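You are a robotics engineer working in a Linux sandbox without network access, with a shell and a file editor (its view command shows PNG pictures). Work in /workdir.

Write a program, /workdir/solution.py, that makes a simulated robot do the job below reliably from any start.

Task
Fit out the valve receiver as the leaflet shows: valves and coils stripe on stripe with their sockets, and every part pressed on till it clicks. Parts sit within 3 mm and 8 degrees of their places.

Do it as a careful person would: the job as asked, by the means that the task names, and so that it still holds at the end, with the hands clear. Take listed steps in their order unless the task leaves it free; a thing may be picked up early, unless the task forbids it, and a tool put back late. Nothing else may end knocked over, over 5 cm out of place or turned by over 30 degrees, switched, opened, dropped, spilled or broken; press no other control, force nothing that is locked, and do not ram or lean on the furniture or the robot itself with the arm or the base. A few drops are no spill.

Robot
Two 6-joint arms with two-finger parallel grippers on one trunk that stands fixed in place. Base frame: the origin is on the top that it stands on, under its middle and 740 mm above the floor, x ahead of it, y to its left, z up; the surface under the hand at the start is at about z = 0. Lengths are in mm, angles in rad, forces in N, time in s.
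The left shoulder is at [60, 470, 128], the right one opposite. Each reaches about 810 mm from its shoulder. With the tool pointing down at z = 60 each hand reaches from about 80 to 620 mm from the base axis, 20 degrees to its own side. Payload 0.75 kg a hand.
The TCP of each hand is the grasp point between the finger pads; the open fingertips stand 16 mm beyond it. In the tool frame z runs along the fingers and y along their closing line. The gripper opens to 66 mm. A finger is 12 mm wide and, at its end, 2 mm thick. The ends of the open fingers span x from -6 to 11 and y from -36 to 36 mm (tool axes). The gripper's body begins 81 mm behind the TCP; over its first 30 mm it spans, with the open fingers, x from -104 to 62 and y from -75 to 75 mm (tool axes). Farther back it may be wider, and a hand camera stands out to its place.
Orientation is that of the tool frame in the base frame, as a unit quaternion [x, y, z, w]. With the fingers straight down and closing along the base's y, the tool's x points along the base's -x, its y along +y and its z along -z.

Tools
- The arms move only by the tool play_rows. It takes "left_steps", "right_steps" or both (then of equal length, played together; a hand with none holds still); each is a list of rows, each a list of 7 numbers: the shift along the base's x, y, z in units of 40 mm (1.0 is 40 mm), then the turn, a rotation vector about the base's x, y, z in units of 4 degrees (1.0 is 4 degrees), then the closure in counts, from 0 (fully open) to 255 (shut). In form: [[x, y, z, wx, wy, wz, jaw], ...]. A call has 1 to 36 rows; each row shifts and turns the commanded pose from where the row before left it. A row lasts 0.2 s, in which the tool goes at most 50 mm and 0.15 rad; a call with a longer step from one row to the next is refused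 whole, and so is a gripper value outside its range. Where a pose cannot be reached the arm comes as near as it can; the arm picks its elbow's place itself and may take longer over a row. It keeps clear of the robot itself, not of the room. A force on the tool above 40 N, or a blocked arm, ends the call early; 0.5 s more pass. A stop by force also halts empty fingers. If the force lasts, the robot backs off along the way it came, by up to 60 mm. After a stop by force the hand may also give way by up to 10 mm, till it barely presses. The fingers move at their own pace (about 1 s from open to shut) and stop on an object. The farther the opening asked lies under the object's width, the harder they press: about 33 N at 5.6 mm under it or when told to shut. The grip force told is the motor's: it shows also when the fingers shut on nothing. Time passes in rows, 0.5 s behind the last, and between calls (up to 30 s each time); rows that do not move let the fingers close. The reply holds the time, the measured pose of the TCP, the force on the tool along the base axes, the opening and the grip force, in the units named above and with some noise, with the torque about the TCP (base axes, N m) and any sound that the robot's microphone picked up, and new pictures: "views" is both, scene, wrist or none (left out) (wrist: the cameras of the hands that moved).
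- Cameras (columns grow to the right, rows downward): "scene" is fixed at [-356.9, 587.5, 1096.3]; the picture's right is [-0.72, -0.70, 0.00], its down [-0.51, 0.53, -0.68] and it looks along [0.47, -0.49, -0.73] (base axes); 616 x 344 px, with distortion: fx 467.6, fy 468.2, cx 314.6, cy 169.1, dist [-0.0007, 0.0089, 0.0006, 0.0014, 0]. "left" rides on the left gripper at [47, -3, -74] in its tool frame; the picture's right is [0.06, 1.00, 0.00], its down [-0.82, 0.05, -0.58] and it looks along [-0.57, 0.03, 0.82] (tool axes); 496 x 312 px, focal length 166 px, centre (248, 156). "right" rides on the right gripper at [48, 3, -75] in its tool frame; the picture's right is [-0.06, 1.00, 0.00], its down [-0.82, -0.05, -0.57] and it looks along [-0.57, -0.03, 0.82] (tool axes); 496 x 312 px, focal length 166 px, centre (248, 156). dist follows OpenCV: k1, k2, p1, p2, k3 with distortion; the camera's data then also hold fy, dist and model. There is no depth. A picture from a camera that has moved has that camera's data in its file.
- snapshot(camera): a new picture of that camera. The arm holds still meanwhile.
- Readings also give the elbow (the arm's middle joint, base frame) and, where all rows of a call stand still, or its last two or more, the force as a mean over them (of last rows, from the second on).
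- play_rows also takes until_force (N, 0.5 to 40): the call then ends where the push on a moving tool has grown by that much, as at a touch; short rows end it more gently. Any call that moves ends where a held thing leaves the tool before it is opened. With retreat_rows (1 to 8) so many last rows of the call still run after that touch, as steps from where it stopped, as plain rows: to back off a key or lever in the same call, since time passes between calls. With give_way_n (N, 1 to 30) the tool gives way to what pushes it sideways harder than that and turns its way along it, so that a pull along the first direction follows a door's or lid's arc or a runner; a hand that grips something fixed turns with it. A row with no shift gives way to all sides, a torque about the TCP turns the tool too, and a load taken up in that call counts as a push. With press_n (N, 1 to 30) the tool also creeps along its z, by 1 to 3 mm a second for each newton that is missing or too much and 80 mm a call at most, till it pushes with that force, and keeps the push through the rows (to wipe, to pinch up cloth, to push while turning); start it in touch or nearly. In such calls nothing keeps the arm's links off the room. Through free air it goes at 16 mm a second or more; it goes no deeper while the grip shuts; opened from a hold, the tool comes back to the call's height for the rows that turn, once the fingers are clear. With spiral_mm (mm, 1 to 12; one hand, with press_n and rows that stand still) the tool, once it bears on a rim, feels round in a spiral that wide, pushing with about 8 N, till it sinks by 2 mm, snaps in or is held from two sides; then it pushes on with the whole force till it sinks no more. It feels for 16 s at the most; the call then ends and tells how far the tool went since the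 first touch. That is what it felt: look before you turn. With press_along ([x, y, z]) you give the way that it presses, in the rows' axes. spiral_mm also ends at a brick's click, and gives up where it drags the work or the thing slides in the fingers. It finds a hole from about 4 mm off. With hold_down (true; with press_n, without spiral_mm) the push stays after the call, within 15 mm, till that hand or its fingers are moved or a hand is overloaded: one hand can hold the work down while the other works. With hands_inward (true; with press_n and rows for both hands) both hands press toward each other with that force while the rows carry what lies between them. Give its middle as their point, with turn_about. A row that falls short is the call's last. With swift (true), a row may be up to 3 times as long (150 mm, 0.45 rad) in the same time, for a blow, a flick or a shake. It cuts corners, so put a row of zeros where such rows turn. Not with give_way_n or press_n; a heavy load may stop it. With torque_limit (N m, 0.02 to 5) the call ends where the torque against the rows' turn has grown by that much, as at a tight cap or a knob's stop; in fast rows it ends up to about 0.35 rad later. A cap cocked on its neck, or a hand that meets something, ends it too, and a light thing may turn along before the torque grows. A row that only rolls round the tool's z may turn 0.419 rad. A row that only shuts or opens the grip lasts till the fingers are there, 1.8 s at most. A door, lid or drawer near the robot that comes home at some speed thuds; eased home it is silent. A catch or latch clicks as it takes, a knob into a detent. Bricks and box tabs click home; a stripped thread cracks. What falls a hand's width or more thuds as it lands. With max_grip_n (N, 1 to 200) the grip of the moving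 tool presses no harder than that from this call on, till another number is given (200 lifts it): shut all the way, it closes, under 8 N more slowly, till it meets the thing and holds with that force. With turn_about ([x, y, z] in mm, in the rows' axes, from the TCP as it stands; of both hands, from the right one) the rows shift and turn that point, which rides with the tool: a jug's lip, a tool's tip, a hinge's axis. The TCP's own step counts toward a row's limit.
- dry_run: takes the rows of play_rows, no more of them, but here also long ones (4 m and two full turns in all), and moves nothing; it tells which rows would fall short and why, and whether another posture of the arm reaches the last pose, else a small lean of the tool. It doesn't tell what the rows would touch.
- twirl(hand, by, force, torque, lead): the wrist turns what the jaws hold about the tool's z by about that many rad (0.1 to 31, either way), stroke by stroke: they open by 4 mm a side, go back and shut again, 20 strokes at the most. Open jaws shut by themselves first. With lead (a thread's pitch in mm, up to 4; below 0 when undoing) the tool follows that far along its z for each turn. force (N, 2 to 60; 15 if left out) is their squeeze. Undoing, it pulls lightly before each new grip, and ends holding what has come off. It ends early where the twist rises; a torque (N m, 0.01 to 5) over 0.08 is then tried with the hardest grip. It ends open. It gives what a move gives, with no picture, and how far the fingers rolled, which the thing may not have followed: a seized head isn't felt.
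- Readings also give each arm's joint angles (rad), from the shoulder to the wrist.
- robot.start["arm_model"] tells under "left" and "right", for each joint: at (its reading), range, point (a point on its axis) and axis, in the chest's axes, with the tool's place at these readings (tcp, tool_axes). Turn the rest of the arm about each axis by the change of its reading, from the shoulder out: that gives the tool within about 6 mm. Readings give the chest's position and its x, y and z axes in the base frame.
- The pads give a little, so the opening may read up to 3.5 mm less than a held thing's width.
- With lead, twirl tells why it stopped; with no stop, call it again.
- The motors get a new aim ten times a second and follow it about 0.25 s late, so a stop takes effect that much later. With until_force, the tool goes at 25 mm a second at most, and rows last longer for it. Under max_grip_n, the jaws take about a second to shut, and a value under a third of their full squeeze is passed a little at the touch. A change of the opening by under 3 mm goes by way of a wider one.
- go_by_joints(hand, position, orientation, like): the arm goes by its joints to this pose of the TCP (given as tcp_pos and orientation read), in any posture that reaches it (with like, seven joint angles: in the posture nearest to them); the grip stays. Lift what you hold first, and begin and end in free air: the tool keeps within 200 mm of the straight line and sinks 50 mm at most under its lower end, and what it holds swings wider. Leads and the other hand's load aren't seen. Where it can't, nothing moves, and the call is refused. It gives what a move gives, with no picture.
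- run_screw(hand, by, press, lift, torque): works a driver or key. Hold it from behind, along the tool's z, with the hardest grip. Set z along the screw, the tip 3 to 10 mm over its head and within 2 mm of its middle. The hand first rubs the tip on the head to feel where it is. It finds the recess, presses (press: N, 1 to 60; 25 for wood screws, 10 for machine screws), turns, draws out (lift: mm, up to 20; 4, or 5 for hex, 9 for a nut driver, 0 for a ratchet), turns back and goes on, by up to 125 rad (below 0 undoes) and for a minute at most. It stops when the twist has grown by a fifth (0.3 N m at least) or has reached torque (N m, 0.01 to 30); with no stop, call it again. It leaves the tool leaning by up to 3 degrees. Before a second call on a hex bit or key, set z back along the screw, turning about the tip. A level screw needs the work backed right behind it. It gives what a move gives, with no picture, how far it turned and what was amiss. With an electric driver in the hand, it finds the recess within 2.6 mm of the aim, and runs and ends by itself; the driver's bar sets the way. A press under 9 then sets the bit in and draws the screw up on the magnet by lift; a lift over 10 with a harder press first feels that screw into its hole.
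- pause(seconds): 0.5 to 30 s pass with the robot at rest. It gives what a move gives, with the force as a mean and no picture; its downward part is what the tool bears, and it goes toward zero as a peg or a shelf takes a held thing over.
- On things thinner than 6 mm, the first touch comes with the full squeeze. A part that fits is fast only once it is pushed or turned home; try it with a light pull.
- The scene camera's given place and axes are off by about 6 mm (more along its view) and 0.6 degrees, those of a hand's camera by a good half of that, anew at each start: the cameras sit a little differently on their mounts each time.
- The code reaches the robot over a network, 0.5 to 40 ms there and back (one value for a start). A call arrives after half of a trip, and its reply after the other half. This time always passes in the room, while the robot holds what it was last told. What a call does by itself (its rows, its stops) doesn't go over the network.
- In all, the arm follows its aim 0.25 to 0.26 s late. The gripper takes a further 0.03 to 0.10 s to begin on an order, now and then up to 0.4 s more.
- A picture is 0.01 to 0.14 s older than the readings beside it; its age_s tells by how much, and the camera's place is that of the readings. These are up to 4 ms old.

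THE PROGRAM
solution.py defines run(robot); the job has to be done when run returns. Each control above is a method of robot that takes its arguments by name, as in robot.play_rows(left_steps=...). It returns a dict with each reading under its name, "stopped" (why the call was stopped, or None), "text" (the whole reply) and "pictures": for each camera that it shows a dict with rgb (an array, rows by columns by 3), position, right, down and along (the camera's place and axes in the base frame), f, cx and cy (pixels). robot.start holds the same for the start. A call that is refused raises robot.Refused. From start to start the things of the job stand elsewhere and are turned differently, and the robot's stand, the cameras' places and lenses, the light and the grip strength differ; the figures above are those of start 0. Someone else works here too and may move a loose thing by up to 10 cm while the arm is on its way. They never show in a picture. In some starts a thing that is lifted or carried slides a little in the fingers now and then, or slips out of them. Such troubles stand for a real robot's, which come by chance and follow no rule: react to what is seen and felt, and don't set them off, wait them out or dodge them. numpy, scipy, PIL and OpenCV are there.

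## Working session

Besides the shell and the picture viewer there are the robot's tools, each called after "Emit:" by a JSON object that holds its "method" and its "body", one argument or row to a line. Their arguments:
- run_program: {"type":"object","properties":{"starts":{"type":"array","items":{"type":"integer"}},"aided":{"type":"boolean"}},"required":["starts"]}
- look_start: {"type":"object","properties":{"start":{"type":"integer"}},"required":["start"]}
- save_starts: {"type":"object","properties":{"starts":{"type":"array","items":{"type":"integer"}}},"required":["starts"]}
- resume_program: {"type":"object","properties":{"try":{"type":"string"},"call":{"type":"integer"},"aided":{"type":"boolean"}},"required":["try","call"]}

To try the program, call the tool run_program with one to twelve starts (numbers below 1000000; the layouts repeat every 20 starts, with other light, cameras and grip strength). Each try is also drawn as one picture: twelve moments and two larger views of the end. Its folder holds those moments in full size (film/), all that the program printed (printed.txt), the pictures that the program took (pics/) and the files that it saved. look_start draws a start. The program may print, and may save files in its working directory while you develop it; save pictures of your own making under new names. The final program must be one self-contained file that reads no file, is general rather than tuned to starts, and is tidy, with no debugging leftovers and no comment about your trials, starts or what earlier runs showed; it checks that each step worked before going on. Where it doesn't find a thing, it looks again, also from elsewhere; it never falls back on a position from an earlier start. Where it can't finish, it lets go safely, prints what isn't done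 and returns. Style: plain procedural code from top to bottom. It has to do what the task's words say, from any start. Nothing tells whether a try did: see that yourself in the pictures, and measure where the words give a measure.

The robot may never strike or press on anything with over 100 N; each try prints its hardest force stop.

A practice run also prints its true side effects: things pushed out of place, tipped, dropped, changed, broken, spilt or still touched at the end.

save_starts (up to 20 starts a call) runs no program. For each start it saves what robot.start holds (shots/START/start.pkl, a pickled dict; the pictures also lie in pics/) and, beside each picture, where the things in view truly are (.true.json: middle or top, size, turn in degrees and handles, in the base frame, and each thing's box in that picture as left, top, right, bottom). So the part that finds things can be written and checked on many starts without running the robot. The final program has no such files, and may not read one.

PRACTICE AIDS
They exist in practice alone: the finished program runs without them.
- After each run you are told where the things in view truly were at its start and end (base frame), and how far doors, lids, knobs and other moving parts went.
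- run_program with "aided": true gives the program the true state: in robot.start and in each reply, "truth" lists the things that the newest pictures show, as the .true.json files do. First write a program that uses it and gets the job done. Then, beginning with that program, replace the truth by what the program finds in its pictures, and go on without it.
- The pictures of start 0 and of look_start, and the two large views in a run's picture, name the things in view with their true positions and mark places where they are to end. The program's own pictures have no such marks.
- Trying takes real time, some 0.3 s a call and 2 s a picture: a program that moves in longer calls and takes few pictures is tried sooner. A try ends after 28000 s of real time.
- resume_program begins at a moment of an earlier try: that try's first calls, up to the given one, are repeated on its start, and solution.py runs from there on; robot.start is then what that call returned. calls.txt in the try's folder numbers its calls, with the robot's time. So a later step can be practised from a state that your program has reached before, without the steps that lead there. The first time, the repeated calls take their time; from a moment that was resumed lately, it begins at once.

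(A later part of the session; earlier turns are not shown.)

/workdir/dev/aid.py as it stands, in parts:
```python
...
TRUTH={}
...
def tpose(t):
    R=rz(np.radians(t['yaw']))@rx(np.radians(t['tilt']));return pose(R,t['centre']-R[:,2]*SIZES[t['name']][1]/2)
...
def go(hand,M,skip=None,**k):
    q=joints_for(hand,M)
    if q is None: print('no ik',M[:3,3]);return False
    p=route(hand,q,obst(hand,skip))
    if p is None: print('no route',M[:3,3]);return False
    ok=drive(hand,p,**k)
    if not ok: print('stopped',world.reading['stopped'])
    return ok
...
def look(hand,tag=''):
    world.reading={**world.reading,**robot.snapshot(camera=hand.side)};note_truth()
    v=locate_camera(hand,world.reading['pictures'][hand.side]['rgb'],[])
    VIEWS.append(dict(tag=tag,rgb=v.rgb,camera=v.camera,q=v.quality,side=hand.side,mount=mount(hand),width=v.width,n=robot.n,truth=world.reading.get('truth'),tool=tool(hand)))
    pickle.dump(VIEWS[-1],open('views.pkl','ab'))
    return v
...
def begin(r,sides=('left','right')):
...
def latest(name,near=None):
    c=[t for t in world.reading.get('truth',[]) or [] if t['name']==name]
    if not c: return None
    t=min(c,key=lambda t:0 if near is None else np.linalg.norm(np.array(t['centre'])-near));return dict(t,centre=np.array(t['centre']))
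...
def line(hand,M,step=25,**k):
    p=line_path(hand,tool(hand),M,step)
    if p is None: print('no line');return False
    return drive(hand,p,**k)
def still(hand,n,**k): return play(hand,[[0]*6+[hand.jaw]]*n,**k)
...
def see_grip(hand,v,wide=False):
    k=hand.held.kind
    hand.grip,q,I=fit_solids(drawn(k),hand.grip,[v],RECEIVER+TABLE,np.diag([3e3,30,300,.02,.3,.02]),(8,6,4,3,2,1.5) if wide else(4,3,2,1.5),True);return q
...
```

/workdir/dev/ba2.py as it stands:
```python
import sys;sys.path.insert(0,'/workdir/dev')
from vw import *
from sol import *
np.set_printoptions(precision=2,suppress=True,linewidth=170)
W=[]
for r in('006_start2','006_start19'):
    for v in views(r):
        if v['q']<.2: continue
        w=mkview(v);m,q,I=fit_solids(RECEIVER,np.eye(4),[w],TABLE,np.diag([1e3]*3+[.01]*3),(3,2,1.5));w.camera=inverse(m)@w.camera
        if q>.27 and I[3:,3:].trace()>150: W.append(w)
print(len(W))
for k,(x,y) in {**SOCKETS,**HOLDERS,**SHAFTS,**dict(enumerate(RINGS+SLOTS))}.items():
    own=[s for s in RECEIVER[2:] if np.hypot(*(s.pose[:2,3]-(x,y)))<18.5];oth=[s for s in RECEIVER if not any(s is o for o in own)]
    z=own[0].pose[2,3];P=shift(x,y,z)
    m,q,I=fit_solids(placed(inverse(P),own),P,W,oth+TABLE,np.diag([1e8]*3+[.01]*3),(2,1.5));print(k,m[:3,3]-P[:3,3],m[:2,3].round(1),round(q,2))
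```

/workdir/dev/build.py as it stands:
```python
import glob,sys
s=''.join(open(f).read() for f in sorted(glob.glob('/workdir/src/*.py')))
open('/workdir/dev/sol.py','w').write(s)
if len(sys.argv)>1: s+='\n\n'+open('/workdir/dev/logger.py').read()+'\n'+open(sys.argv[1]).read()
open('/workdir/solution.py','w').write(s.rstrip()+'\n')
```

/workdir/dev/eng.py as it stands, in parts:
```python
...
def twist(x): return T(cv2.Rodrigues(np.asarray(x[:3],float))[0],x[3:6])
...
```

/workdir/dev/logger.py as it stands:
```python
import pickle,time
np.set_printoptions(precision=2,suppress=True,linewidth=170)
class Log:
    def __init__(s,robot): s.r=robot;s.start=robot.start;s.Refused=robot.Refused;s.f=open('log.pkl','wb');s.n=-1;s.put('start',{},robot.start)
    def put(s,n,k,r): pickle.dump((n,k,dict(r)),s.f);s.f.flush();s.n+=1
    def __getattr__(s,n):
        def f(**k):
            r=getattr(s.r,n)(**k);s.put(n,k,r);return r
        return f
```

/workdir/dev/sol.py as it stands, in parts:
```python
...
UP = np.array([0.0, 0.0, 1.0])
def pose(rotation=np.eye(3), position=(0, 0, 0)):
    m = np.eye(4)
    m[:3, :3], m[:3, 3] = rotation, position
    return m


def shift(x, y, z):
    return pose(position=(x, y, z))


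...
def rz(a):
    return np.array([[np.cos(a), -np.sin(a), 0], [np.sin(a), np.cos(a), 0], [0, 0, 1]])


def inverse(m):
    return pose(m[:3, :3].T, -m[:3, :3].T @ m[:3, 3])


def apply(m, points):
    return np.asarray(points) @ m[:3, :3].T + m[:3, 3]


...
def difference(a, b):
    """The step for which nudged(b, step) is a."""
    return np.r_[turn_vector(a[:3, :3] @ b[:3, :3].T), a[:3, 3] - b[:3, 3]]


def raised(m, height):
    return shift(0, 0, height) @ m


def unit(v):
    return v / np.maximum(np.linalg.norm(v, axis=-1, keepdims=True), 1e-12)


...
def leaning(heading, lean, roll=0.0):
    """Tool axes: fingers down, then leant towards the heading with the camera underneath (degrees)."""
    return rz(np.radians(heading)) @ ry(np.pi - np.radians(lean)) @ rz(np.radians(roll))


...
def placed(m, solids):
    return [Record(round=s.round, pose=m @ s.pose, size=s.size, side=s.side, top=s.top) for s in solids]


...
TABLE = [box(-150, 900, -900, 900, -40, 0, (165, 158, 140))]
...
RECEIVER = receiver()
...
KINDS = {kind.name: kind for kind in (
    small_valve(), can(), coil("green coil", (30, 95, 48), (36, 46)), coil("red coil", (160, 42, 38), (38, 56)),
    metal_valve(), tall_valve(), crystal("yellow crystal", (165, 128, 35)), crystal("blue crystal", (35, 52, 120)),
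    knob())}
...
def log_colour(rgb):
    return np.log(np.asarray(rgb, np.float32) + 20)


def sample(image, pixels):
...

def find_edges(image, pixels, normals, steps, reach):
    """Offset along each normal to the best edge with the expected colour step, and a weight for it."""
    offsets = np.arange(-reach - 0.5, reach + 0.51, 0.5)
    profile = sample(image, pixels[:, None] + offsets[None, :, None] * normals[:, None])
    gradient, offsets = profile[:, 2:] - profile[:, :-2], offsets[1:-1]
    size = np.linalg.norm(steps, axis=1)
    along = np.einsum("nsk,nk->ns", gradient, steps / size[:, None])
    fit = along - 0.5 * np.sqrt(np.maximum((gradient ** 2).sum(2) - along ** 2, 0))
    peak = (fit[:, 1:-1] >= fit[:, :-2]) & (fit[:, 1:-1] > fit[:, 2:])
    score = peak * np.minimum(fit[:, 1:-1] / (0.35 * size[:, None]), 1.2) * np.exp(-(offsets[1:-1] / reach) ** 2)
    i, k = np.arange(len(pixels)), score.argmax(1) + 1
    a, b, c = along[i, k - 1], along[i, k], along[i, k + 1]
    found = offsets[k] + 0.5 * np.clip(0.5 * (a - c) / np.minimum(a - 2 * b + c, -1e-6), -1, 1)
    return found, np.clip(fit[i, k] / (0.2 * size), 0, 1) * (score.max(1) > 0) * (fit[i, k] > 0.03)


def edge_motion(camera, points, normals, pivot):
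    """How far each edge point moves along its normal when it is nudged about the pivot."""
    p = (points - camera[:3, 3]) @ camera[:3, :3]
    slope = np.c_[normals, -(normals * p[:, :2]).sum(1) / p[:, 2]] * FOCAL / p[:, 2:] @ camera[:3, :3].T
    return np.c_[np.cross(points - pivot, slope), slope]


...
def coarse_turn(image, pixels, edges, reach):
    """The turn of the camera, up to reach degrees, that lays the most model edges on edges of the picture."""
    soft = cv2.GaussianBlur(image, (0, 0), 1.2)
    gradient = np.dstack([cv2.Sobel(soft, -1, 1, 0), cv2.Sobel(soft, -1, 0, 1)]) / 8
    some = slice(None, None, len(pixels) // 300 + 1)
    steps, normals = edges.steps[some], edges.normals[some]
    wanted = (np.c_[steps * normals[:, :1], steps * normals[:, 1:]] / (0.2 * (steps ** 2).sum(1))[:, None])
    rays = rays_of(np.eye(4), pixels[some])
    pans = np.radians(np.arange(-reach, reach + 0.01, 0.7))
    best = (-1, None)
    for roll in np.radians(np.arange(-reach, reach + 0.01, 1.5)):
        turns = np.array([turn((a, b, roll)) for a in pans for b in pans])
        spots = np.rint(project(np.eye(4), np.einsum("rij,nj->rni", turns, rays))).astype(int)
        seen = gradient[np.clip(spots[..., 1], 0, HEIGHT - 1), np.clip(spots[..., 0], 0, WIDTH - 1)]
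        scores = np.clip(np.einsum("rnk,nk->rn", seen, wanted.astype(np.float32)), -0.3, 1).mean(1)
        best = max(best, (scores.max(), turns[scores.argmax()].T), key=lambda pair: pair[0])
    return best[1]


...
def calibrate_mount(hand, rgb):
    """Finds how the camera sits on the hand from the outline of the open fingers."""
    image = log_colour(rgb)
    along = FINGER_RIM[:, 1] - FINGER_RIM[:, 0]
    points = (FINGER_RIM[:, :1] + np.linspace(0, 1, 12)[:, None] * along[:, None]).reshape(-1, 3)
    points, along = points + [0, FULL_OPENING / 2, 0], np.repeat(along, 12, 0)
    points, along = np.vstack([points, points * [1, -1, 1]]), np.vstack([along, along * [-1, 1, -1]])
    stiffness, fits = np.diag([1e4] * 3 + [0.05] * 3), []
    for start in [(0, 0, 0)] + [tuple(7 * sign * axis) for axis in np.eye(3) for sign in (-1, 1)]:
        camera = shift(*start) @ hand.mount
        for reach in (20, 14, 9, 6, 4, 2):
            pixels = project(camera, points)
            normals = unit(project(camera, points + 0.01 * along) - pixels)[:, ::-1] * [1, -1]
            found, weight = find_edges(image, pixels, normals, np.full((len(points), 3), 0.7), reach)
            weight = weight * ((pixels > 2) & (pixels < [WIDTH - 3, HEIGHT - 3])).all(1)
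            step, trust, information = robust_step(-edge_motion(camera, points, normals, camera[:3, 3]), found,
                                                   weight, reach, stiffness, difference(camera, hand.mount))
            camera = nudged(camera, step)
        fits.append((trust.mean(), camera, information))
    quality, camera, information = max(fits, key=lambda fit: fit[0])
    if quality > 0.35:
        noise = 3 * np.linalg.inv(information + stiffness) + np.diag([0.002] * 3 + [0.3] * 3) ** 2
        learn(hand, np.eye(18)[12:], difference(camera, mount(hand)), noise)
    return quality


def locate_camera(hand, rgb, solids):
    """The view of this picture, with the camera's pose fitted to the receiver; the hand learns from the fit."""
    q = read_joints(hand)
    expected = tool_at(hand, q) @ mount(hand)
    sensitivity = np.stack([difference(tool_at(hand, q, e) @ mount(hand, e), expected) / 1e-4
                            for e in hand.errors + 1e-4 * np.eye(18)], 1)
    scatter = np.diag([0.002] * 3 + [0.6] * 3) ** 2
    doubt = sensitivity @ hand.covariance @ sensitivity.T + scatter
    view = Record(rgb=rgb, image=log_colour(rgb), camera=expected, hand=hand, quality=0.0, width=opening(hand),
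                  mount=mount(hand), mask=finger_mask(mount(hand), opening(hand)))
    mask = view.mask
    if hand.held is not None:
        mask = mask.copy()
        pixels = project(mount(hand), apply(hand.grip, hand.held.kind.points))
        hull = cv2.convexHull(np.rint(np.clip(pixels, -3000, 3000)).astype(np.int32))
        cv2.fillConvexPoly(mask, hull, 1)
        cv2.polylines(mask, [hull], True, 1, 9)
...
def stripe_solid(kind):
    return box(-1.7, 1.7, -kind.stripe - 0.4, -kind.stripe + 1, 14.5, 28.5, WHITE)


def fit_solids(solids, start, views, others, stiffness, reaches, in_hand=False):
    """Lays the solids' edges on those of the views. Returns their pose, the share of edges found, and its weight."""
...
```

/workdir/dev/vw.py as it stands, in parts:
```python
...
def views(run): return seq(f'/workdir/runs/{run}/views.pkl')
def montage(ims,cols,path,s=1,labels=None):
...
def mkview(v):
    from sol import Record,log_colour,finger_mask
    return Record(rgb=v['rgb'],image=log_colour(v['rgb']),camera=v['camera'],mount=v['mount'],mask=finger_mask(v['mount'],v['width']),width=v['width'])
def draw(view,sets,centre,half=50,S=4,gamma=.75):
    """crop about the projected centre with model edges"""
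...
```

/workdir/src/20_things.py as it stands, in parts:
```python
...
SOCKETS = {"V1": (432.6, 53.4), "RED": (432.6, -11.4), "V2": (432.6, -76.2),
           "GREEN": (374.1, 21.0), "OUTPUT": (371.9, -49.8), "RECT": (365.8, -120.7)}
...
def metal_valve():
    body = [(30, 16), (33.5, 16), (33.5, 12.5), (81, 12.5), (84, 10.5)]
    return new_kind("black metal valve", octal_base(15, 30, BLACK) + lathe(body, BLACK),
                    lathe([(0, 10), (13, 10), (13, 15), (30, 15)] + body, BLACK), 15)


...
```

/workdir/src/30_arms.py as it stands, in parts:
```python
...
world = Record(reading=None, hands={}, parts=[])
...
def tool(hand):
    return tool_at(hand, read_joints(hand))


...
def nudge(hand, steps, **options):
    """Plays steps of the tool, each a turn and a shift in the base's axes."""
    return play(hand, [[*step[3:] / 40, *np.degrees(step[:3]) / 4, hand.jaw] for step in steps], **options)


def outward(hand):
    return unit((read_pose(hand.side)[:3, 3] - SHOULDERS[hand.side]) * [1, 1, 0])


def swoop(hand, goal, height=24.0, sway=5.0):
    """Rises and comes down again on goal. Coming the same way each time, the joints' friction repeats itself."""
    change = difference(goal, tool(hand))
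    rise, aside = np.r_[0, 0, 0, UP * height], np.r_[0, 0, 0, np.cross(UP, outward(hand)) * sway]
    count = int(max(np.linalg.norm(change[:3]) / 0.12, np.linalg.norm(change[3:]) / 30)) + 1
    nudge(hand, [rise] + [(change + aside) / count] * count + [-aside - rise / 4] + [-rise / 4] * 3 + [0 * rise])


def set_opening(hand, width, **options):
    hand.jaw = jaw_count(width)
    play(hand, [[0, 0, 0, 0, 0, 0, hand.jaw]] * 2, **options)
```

```bash
cd /workdir
python3 - <<'E'
s=open('/workdir/src/40_cameras.py').read()
a=s.index('def find_edges');b=s.index('def edge_motion')
s=s[:a]+'''def find_edges(image, pixels, normals, steps, reach):
    """Offset along each normal to the best edge with the expected colour step, and a weight for it."""
    offsets = np.arange(-reach - 2, reach + 2.01, 0.5)
    profile = sample(image, pixels[:, None] + offsets[None, :, None] * normals[:, None])
    logs, size = log_colour(profile), np.linalg.norm(steps, axis=1)
    wanted, offsets = steps / size[:, None], offsets[2:-2]
    contrast = logs[:, 4:] - logs[:, :-4]
    along = np.einsum("nsk,nk->ns", contrast, wanted)
    fit = along - 0.5 * np.sqrt(np.maximum((contrast ** 2).sum(2) - along ** 2, 0))
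    slope = np.einsum("nsk,nk->ns", profile[:, 3:-1] - profile[:, 1:-3], wanted)
    peak = (slope[:, 1:-1] >= slope[:, :-2]) & (slope[:, 1:-1] > slope[:, 2:])
    score = peak * np.minimum(fit[:, 1:-1] / (0.55 * size[:, None]), 1.2) * np.exp(-(offsets[1:-1] / reach) ** 2)
    i, k = np.arange(len(pixels)), score.argmax(1) + 1
    a, b, c = slope[i, k - 1], slope[i, k], slope[i, k + 1]
    found = offsets[k] + 0.5 * np.clip(0.5 * (a - c) / np.minimum(a - 2 * b + c, -1e-6), -1, 1)
    return found, np.clip(fit[i, k] / (0.35 * size), 0, 1) * (score.max(1) > 0) * (fit[i, k] > 0.06)


'''+s[b:]
s=s.replace("soft = cv2.GaussianBlur(image, (0, 0), 1.2)","soft = cv2.GaussianBlur(log_colour(image), (0, 0), 1.2)")
s=s.replace("    image = log_colour(rgb)\n    along","    image = rgb.astype(np.float32)\n    along")
s=s.replace("Record(rgb=rgb, image=log_colour(rgb),","Record(rgb=rgb, image=rgb.astype(np.float32),")
open('/workdir/src/40_cameras.py','w').write(s)
s=open('/workdir/dev/vw.py').read()
s=s.replace("image=log_colour(v['rgb'])","image=v['rgb'].astype(np.float32)")
open('/workdir/dev/vw.py','w').write(s)
E
python3 dev/build.py; python3 dev/ba2.py | head -11; cat > dev/t_grip.py <<'E'
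import sys;sys.path.insert(0,'/workdir/dev')
from vw import *
from sol import *
np.set_printoptions(precision=1,suppress=True,linewidth=170)
V=views('012_start2');K=KINDS['black metal valve'];own=K.solids+[stripe_solid(K)];ims=[]
for i,v in enumerate(V):
    if v['tag'] not in('hover','above',''): continue
    t=[t for t in v['truth'] if t['name']==K.name][0];w=mkview(v)
    if t['tilt']>3: continue
    P=pose(rz(np.radians(t['yaw'])),np.array(t['centre'])-UP*42)
    m,q,I=fit_solids(RECEIVER,np.eye(4),[w],placed(P,K.hull)+TABLE,np.diag([1e3]*3+[.001]*3),(3,2,1.5));w.camera=inverse(m)@w.camera
    P2,q2,I=fit_solids(own,P,[w],RECEIVER+TABLE,np.diag([30]*3+[.01]*3),(6,4,3,2,1.5))
    print(i,v['tag'],'centre-truth',apply(P2,[0,0,42])-t['centre'],'tilt',P2[:2,2]*57.3,t['tilt'],'dyaw',(np.degrees(np.arctan2(P2[1,0],P2[0,0]))-t['yaw']).round(1),round(q,2),round(q2,2),'sd',np.sqrt(np.diag(np.linalg.inv(I)))*[57,57,57,1,1,1])
    if len(ims)<3 and i%2: ims.append(draw(w,[(RECEIVER,placed(P2,K.solids)+TABLE,(0,255,0)),(placed(P2,own),RECEIVER+TABLE,(255,255,0))],P2[:3,3]+UP*42,85,3))
montage(ims,3,'v/a.png')
E
python3 dev/t_grip.py
```

```text
45
V1 [-0.1  -0.05  0.07] [432.5  53.3] 0.48
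RED [-0.07  0.06  0.06] [432.5 -11.3] 0.55
V2 [0.03 0.11 0.04] [432.6 -76.1] 0.52
GREEN [-0.24  0.04  0.41] [373.9  21. ] 0.49
OUTPUT [ 0.03 -0.03  0.2 ] [371.9 -49.8] 0.52
RECT [-0.07 -0.    0.27] [ 365.7 -120.7] 0.48
BLUE [ 0.05 -0.05 -0.01] [311.3 -23.6] 0.45
YELLOW [ 0.07 -0.   -0.03] [311.3 -80.3] 0.34
GAIN [ 0.06 -0.02  0.22] [315.4  49.3] 0.34
TUNE [0.07 0.01 0.09] [ 315.4 -165.3] 0.31
4  centre-truth [-3.2 -0.6  0.9] tilt [-2.  -0.3] 0 dyaw -1.7 0.52 0.45 sd [0.2 0.3 0.9 0.2 0.2 0.1]
5 above centre-truth [ 0.5 -1.5  1. ] tilt [-3.9 -2. ] 0 dyaw -2.7 0.31 0.38 sd [0.3 0.4 1.2 0.4 0.3 0.1]
6  centre-truth [-0.2 -1.2  1. ] tilt [-1.7 -0.1] 2 dyaw -2.8 0.24 0.36 sd [0.3 0.4 1.1 0.4 0.3 0.2]
7  centre-truth [-1.1 -1.6  1.9] tilt [-0.2  0.4] 2 dyaw -1.0 0.35 0.49 sd [0.3 0.4 0.9 0.3 0.3 0.1]
8 hover centre-truth [-1.2 -1.5  1.8] tilt [-0.   0.5] 2 dyaw -0.8 0.35 0.48 sd [0.3 0.5 0.9 0.4 0.3 0.1]
15  centre-truth [-0.5 -1.6  1.6] tilt [-2.1 -1.4] 0 dyaw -1.2 0.38 0.51 sd [0.3 0.4 1.  0.3 0.3 0.1]
16  centre-truth [-1.4 -1.1  1. ] tilt [0.1 0.8] 2 dyaw -1.1 0.37 0.48 sd [0.3 0.4 0.9 0.3 0.3 0.1]
17 hover centre-truth [-1.4 -1.1  1. ] tilt [0.1 0.8] 2 dyaw -1.1 0.37 0.47 sd [0.3 0.4 0.9 0.3 0.3 0.1]
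24  centre-truth [-1.  -1.6  1.4] tilt [-1.9 -1.5] 0 dyaw -0.8 0.38 0.49 sd [0.3 0.4 1.  0.2 0.3 0.1]
25  centre-truth [-1.4 -1.9  2. ] tilt [0.3 0.8] 3 dyaw -2.0 0.37 0.47 sd [0.3 0.4 1.  0.3 0.3 0.1]
26 hover centre-truth [-1.8 -1.5  0.9] tilt [-0.9 -0.5] 1 dyaw -1.1 0.39 0.47 sd [0.3 0.4 0.9 0.3 0.3 0.1]
33  centre-truth [-1.5 -1.2  0.9] tilt [-1.5 -1.2] 0 dyaw -0.9 0.4 0.46 sd [0.3 0.4 1.  0.3 0.3 0.1]
34  centre-truth [-1.1 -2.   1.7] tilt [-0.8 -0.2] 2 dyaw -1.1 0.38 0.47 sd [0.3 0.4 0.9 0.3 0.3 0.1]
35 hover centre-truth [-1.9 -1.6  1.2] tilt [0.3 0.6] 2 dyaw -1.6 0.38 0.45 sd [0.3 0.4 1.  0.3 0.3 0.1]
42  centre-truth [-1.4 -2.   1.2] tilt [-1.5 -0.9] 1 dyaw -0.9 0.4 0.47 sd [0.3 0.4 1.  0.2 0.2 0.1]
43  centre-truth [-1.9 -2.4  1.1] tilt [0.1 0.3] 2 dyaw -0.8 0.38 0.43 sd [0.4 0.4 0.9 0.3 0.3 0.1]
44 hover centre-truth [-1.5 -2.1  1.3] tilt [-0.6 -0.3] 1 dyaw -0.9 0.38 0.43 sd [0.3 0.4 0.9 0.3 0.3 0.1]
48  centre-truth [-0.4 -1.5  0.9] tilt [-0.9 -0.7] 2 dyaw -1.1 0.42 0.43 sd [0.3 0.4 1.  0.3 0.3 0.1]
49  centre-truth [-0.6 -1.9  1.2] tilt [0.2 0. ] 2 dyaw -1.8 0.39 0.43 sd [0.4 0.4 0.9 0.3 0.3 0.1]
50 hover centre-truth [-0.7 -2.2  0.8] tilt [-1.4 -1.2] 1 dyaw -1.3 0.39 0.38 sd [0.4 0.4 1.  0.3 0.3 0.1]
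54  centre-truth [-0.6 -1.7  0.5] tilt [-2.2 -1.7] 1 dyaw -1.7 0.38 0.41 sd [0.3 0.6 1.  0.4 0.3 0.1]
55  centre-truth [-0.9 -2.4  0.5] tilt [-0.5  0.2] 3 dyaw -2.9 0.38 0.41 sd [0.3 0.5 0.9 0.4 0.3 0.1]
56 hover centre-truth [-0.9 -2.4  0.5] tilt [-0.6  0.2] 3 dyaw -3.0 0.38 0.4 sd [0.3 0.5 0.9 0.4 0.3 0.1]
60  centre-truth [ 0.1 -0.8  0.9] tilt [-0.4 -0.2] 3 dyaw -0.8 0.35 0.39 sd [0.2 0.7 0.6 0.7 0.2 0.2]
61  centre-truth [-0.4 -1.   0.9] tilt [-0.9 -0.1] 1 dyaw -1.2 0.33 0.36 sd [0.2 0.7 0.7 0.7 0.2 0.1]
62 hover centre-truth [-1.3 -1.2  1.6] tilt [0.9 0.3] 0 dyaw -1.1 0.34 0.34 sd [0.2 0.8 0.7 0.8 0.2 0.1]
66  centre-truth [-0.4 -1.4  1.3] tilt [-0.5 -0.2] 1 dyaw -2.1 0.37 0.37 sd [0.3 0.6 0.7 0.6 0.4 0.1]
67  centre-truth [-0.1 -1.2  0.9] tilt [-0.3  0. ] 0 dyaw -1.9 0.34 0.36 sd [0.4 0.6 0.8 0.6 0.4 0.1]
68 hover centre-truth [-0.2 -1.2  0.9] tilt [-0.2  0.2] 0 dyaw -1.8 0.34 0.36 sd [0.4 0.6 0.7 0.6 0.4 0.1]
```

View /workdir/v/a.png

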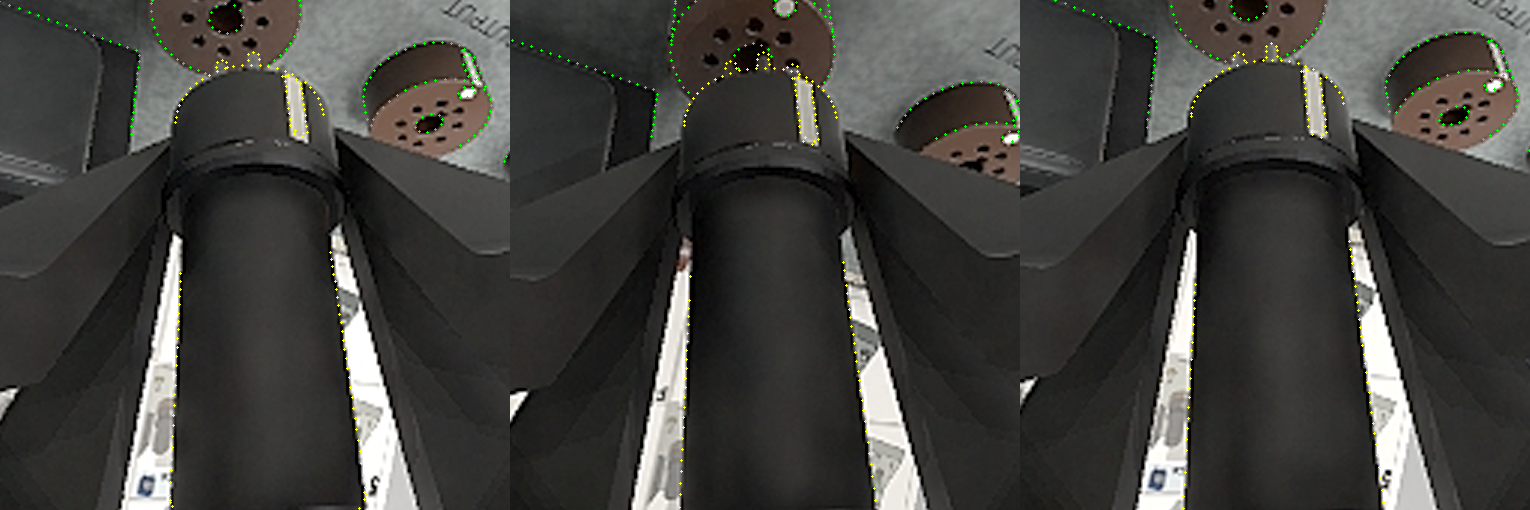

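```bash
cd /workdir; sed -i 's/(33.5, 12.5), (81, 12.5), (84, 10.5)/(33.5, 13), (81, 13), (84, 11)/; s/octal_base(15, 30, BLACK) + lathe(body/octal_base(15.15, 30, BLACK) + lathe(body/' src/20_things.py; python3 dev/build.py; python3 dev/t_grip.py | grep hover | cut -c1-90
cat > dev/exp3.py <<'E'
exec(open('/workdir/dev/aid.py').read())
def kin(hand,goal):
    d=difference(tool(hand)@hand.grip,goal);return np.r_[np.degrees(d[:3]),d[3:]]
def show(hand,goal,tag):
    o=outward(hand);B=np.array([o,np.cross(UP,o),UP]);d=kin(hand,goal);r=world.reading
    if 'heard' in r: tag+=' '+r['heard'].upper()
    print(' ',tag,'t',r['time'],(B@d[3:]).round(1),'yaw %.1f'%d[2],'F',(B@r[hand.side+'_ft_force']).round(0),(r['stopped'] or '')[:40],flush=True);return d[5],'heard' in r
def run(r):
    L,R=begin(r,('right',));hand=R;name='black metal valve'
    t=[t for t in TRUTH.values() if t['name']==name][0];P=tpose(t)
    goal=pose(rz(-np.pi/2),(*SOCKETS['RECT'],61))
    G=inverse(goal)@pose(leaning(30,22),(*SOCKETS['RECT'],61+24))@shift(-4,0,-13)
    M=P@G
    go(hand,raised(M,85));line(hand,raised(M,20));swoop(hand,raised(M,10));swoop(hand,M);M=tool(hand)
    set_opening(hand,0);hand.held=Record(kind=KINDS[name]);hand.grip=inverse(M)@P
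    line(hand,raised(M,70));see_grip(hand,look(hand),True)
    assert go(hand,raised(goal,60)@G,skip=t);line(hand,raised(goal,30)@G);see_grip(hand,look(hand),True)
    for mode,dyaw in[(m,y) for y in(0,0,5) for m in('spiral','give','own')]:
        print('---',mode,dyaw);aim=shift(0,0,19)@goal@pose(rz(np.radians(dyaw)))
        for k in range(5):
            swoop(hand,raised(aim,5*(k==0))@inverse(hand.grip))
            if k<2: see_grip(hand,look(hand))
            d=kin(hand,aim)
            if k and np.hypot(*d[3:5])<1 and abs(d[5])<5: break
        z,_=show(hand,goal,'hover%d'%k);o=outward(hand)
        if mode=='spiral':
            still(hand,2,press_n=16,spiral_mm=3,press_along=list(unit(-UP-.25*o)));z,h=show(hand,goal,'a')
            if not h: still(hand,10,press_n=16,press_along=list(unit(-UP-.4*o)));z,h=show(hand,goal,'b')
        if mode=='give':
            for f in(5,16):
                still(hand,12,press_n=f,give_way_n=1,press_along=[0,0,-1]);z,h=show(hand,goal,'f%d'%f)
                if h: break
        if mode=='own':
            nudge(hand,[np.r_[0,0,0,0,0,-(z-7)/3]]*3+[np.zeros(6)]);z,h=show(hand,goal,'a')
            for k in range(4):
                w=np.r_[0,0,.07,o*2.5];dn=np.r_[0,0,0,-UP*1.2-o*.45]
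                nudge(hand,[dn+w,dn,dn-2*w,dn,dn+w],turn_about=list(tool(hand)[:3,:3]@hand.grip[:3,3]));z,h=show(hand,goal,'w')
                if h: break
        look(hand,'in');t=latest(name);print('  truth',t and (t['centre'],t['yaw'],t['tilt']))
        for k in range(7):
            nudge(hand,[np.r_[0,0,0,UP*4+outward(hand)*(1.6 if kin(hand,goal)[5]<6 else 0)]]*2)
            if 'heard' in world.reading: print('  ',world.reading['heard'])
            if kin(hand,goal)[5]>15: break
        else: print('stuck');break
        line(hand,raised(goal,30)@inverse(hand.grip));see_grip(hand,look(hand),True)
    set_opening(hand,50);line(hand,raised(tool(hand),70))
E
python3 dev/build.py dev/exp3.py
```

```text
8 hover centre-truth [ 0.2 -0.7  1.5] tilt [2.4 1.9] 2 dyaw -1.2 0.35 0.52 sd [0.3 0.4 0.9
17 hover centre-truth [-0.  -0.3  0.7] tilt [2.5 2.3] 2 dyaw -1.8 0.37 0.51 sd [0.3 0.4 0.
26 hover centre-truth [-0.5 -0.8  0.5] tilt [1.8 1.3] 1 dyaw -1.6 0.39 0.49 sd [0.3 0.4 0.
35 hover centre-truth [-0.8 -1.   0.8] tilt [3.  2.2] 2 dyaw -1.8 0.38 0.49 sd [0.3 0.4 0.
44 hover centre-truth [-0.2 -1.2  1.1] tilt [1.9 1.4] 1 dyaw -1.0 0.38 0.49 sd [0.3 0.4 0.
50 hover centre-truth [ 0.4 -1.3  1. ] tilt [0.9 1.1] 1 dyaw -2.4 0.39 0.44 sd [0.4 0.5 1.
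56 hover centre-truth [ 0.2 -1.6  0.9] tilt [3.2 2.2] 3 dyaw -2.0 0.38 0.52 sd [0.4 0.6 0.
62 hover centre-truth [-0.2 -1.   1.7] tilt [0.6 0.3] 0 dyaw -1.5 0.34 0.57 sd [0.2 0.7 0.
68 hover centre-truth [ 0.3 -0.8  0.9] tilt [0.  0.4] 0 dyaw -1.5 0.34 0.52 sd [0.4 0.6 0.
```

Emit:
{"method": "run_program", "body": {
  "starts": [2],
  "aided": true
}}

```text
start 2: the program ran to its end; ended at 206 s after 173 calls; force stops 0; side effects: none; picture: runs/013_start2/film.png
truly, at the start (base frame, mm): small valve middle [305.0, 188.0, 24.0], turned 71.0 degrees; small valve middle [227.0, 119.0, 24.0], turned 104.0 degrees; tall valve middle [512.0, -55.0, 30.0], turned 97.0 degrees; black metal valve middle [176.0, -136.0, 42.0], turned -115.0 degrees; red coil middle [236.0, -180.0, 24.0], turned -88.0 degrees; green coil middle [420.0, -402.0, 16.0], turned 15.0 degrees; blue crystal middle [247.0, -80.0, 14.0], turned -46.0 degrees; screening can middle [472.0, 191.0, 56.0], turned -90.0 degrees; fluted knob middle [230.0, 54.0, 20.0], turned 1.0 degrees; screening can middle [406.0, 127.0, 56.0], turned 66.0 degrees; fluted knob middle [197.0, 221.0, 15.0], turned 13.0 degrees; receiver chassis middle [374.0, -64.0, 65.0], turned -90.0 degrees; blue work board middle [374.0, -64.0, 13.0], turned -90.0 degrees; receiver leaflet middle [656.0, -56.0, 133.0], turned -89.0 degrees; orange t-shirt middle [278.0, 398.0, 51.0], its own corners (two of the hem, then the upper outer ends) [[279.0, 484.0, 1.0], [250.0, 446.0, 2.0], [187.0, 320.0, 1.0], [207.0, 464.0, 1.0]], the middle of its top edge [241.0, 344.0, 77.0], 11% lying open; folded blue t-shirt middle [582.0, 387.0, 29.0], turned -89.0 degrees
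truly, at the end (base frame, mm): small valve middle [305.0, 188.0, 24.0], turned 71.0 degrees; small valve middle [227.0, 119.0, 24.0], turned 104.0 degrees; tall valve middle [512.0, -55.0, 30.0], turned 97.0 degrees; black metal valve middle [313.0, -112.0, 74.0], turned 105.0 degrees; red coil middle [236.0, -180.0, 24.0], turned -88.0 degrees; green coil middle [420.0, -402.0, 16.0], turned 15.0 degrees; blue crystal middle [247.0, -80.0, 14.0], turned -46.0 degrees; yellow crystal middle [536.0, -301.0, 20.0], turned 95.0 degrees; screening can middle [472.0, 191.0, 56.0], turned -90.0 degrees; fluted knob middle [230.0, 54.0, 20.0], turned 1.0 degrees; screening can middle [406.0, 127.0, 56.0], turned 66.0 degrees; fluted knob middle [197.0, 222.0, 15.0], turned 14.0 degrees; receiver chassis middle [374.0, -64.0, 65.0], turned -90.0 degrees; blue work board middle [374.0, -64.0, 13.0], turned -90.0 degrees; orange t-shirt middle [278.0, 398.0, 51.0], its own corners (two of the hem, then the upper outer ends) [[279.0, 484.0, 1.0], [250.0, 446.0, 2.0], [187.0, 320.0, 1.0], [207.0, 464.0, 1.0]], the middle of its top edge [241.0, 344.0, 77.0], 11% lying open; receiver leaflet middle [656.0, -56.0, 133.0], turned -89.0 degrees
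aw -0.2 F [ 1. -0.  2.] 
  a SNAP t 38.9 [-0.5 -1.4  1.9] yaw -0.2 F [-2. -1. -1.] stopped in row 2 (right hand): it sank a
  truth (array([ 366., -120.,  103.]), -89.0, 0)
   pop
--- give 0
  hover2 t 48.4 [ 0.1  1.  18.2] yaw -0.1 F [-0. -0.  2.] 
  f5 t 51.3 [-0.6 -0.5  8.4] yaw -0.1 F [-1. -0.  3.] 
  f16 SNAP t 54.2 [ 0.5 -0.9  0.8] yaw -0.1 F [-4. -1. 16.] 
  truth (array([ 366., -120.,  103.]), -89.0, 0)
   pop
--- own 0
  hover3 t 68.4 [-0.1  0.9 17.6] yaw -0.0 F [0. 0. 2.] 
  a t 69.7 [-0.  -0.6  9.1] yaw -0.2 F [ 3. -1.  2.] 
  w t 71.2 [ 0.  -0.6  4. ] yaw -0.5 F [ 2. -1.  2.] 
  w SNAP t 72.8 [ 0.7 -0.6  1.1] yaw -0.8 F [ 9. -1.  6.] 
  truth (array([ 366., -120.,  103.]), -90.0, 1)
   pop
--- spiral 0
  hover4 t 87.9 [ 0.3  1.1 18.5] yaw -0.1 F [1. 1. 2.] 
  a t 91.5 [ 0.7 -0.4  1. ] yaw -0.1 F [-2. -0. -1.] stopped in row 2 (right hand): it sank a
  b SNAP t 94.1 [ 1.8 -0.5  1. ] yaw 0.3 F [-1. -0. 18.] 
  truth (array([ 366., -120.,  103.]), -88.0, 2)
   pop
--- give 0
  hover4 t 110.2 [ 0.4  1.4 20. ] yaw 0.4 F [ 1. -0.  3.] 
  f5 t 113.1 [ 1.1 -0.5 12.6] yaw 0.4 F [-5. -1. 12.] 
  f16 t 116.0 [ 1.3 -0.6  0.9] yaw 0.3 F [-7.  0. 20.] 
  truth (array([ 366., -120.,  103.]), -88.0, 1)
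   pop
--- own 0
  hover1 t 126.3 [ 0.9 -0.2 19.5] yaw 0.2 F [1. 0. 2.] 
  a t 127.7 [ 0.9 -0.5  6.5] yaw 0.0 F [-1. -0.  2.] 
  w t 129.2 [ 0.9 -0.5  2.3] yaw 0.2 F [3. 0. 4.] 
  w t 130.7 [ 1.4 -0.3  1.1] yaw 0.5 F [ 3. -0. 11.] 
  w t 132.2 [ 1.7 -0.1  1.2] yaw 0.3 F [ 0.  1. 16.] 
  w t 133.7 [ 2.4 -0.9  1.1] yaw 0.7 F [-0.  0. 22.] 
  truth (array([ 366., -120.,  103.]), -87.0, 1)
   snap
   pop
--- spiral 5
  hover4 t 150.7 [-0.4  2.1 19.6] yaw 5.2 F [ 1. -0.  2.] 
  a t 157.6 [ 0.7  0.3 11. ] yaw 4.4 F [-3. -0.  1.] stopped in row 2 (right hand): it sank a
  b t 160.2 [ 1.6  0.1 10.6] yaw 4.9 F [-3. -0. 19.] 
  truth (array([ 365., -121.,  113.]), -83.0, 4)
--- give 5
  hover3 t 172.7 [ 0.  -0.3 19. ] yaw 5.3 F [1. 0. 1.] 
  f5 t 175.6 [ 1.3 -0.3 10.8] yaw 5.4 F [-1.  0.  7.] 
  f16 t 178.5 [ 2.5 -0.5 10.7] yaw 5.7 F [-6.  1. 18.] 
  truth (array([ 367., -119.,  113.]), -83.0, 1)
--- own 5
  hover2 t 189.1 [ 0.5  0.1 19.5] yaw 4.7 F [-0. -1.  2.] 
  a t 190.4 [ 0.4 -0.1 11. ] yaw 4.8 F [-2.  1. 12.] 
  w t 191.9 [ 0.6 -0.2  7.6] yaw 2.3 F [ 1.  0. 12.] 
  w t 193.4 [ 1.7 -0.2  3.2] yaw 4.4 F [7. 0. 4.] 
  w t 194.9 [1.5 0.1 0.7] yaw 3.0 F [ 5.  2. 13.] 
  w t 196.4 [ 1.6 -0.1  0.4] yaw 4.1 F [ 2.  1. 18.] 
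  truth (array([ 366., -120.,  103.]), -88.0, 1)
```

```bash
cd /workdir; ls; wc -l src/*.py dev/*.py
```

```text
dev
pics
runs
shots
solution.py
src
start0
v
   215 src/10_geometry.py
   113 src/20_things.py
   201 src/30_arms.py
   206 src/40_cameras.py
    26 src/45_fitting.py
    53 src/50_travel.py
    71 dev/aid.py
    37 dev/ba.py
    15 dev/ba2.py
    72 dev/base.py
     5 dev/build.py
    16 dev/cal.py
   120 dev/eng.py
    31 dev/errm.py
    23 dev/exp1.py
    27 dev/exp2.py
    46 dev/exp3.py
    20 dev/fing.py
    55 dev/fing2.py
    20 dev/fing3.py
    18 dev/fix.py
    21 dev/fric.py
    49 dev/fric2.py
    22 dev/kin0.py
     9 dev/logger.py
    19 dev/mont.py
    19 dev/prof.py
    23 dev/rect0.py
    18 dev/resp.py
    26 dev/resp2.py
   814 dev/sol.py
    11 dev/stiff.py
    12 dev/t_cal.py
    15 dev/t_grip.py
     9 dev/tab.py
    11 dev/tab2.py
    20 dev/top.py
    25 dev/unw.py
     6 dev/up.py
    47 dev/vw.py
  2566 total
```

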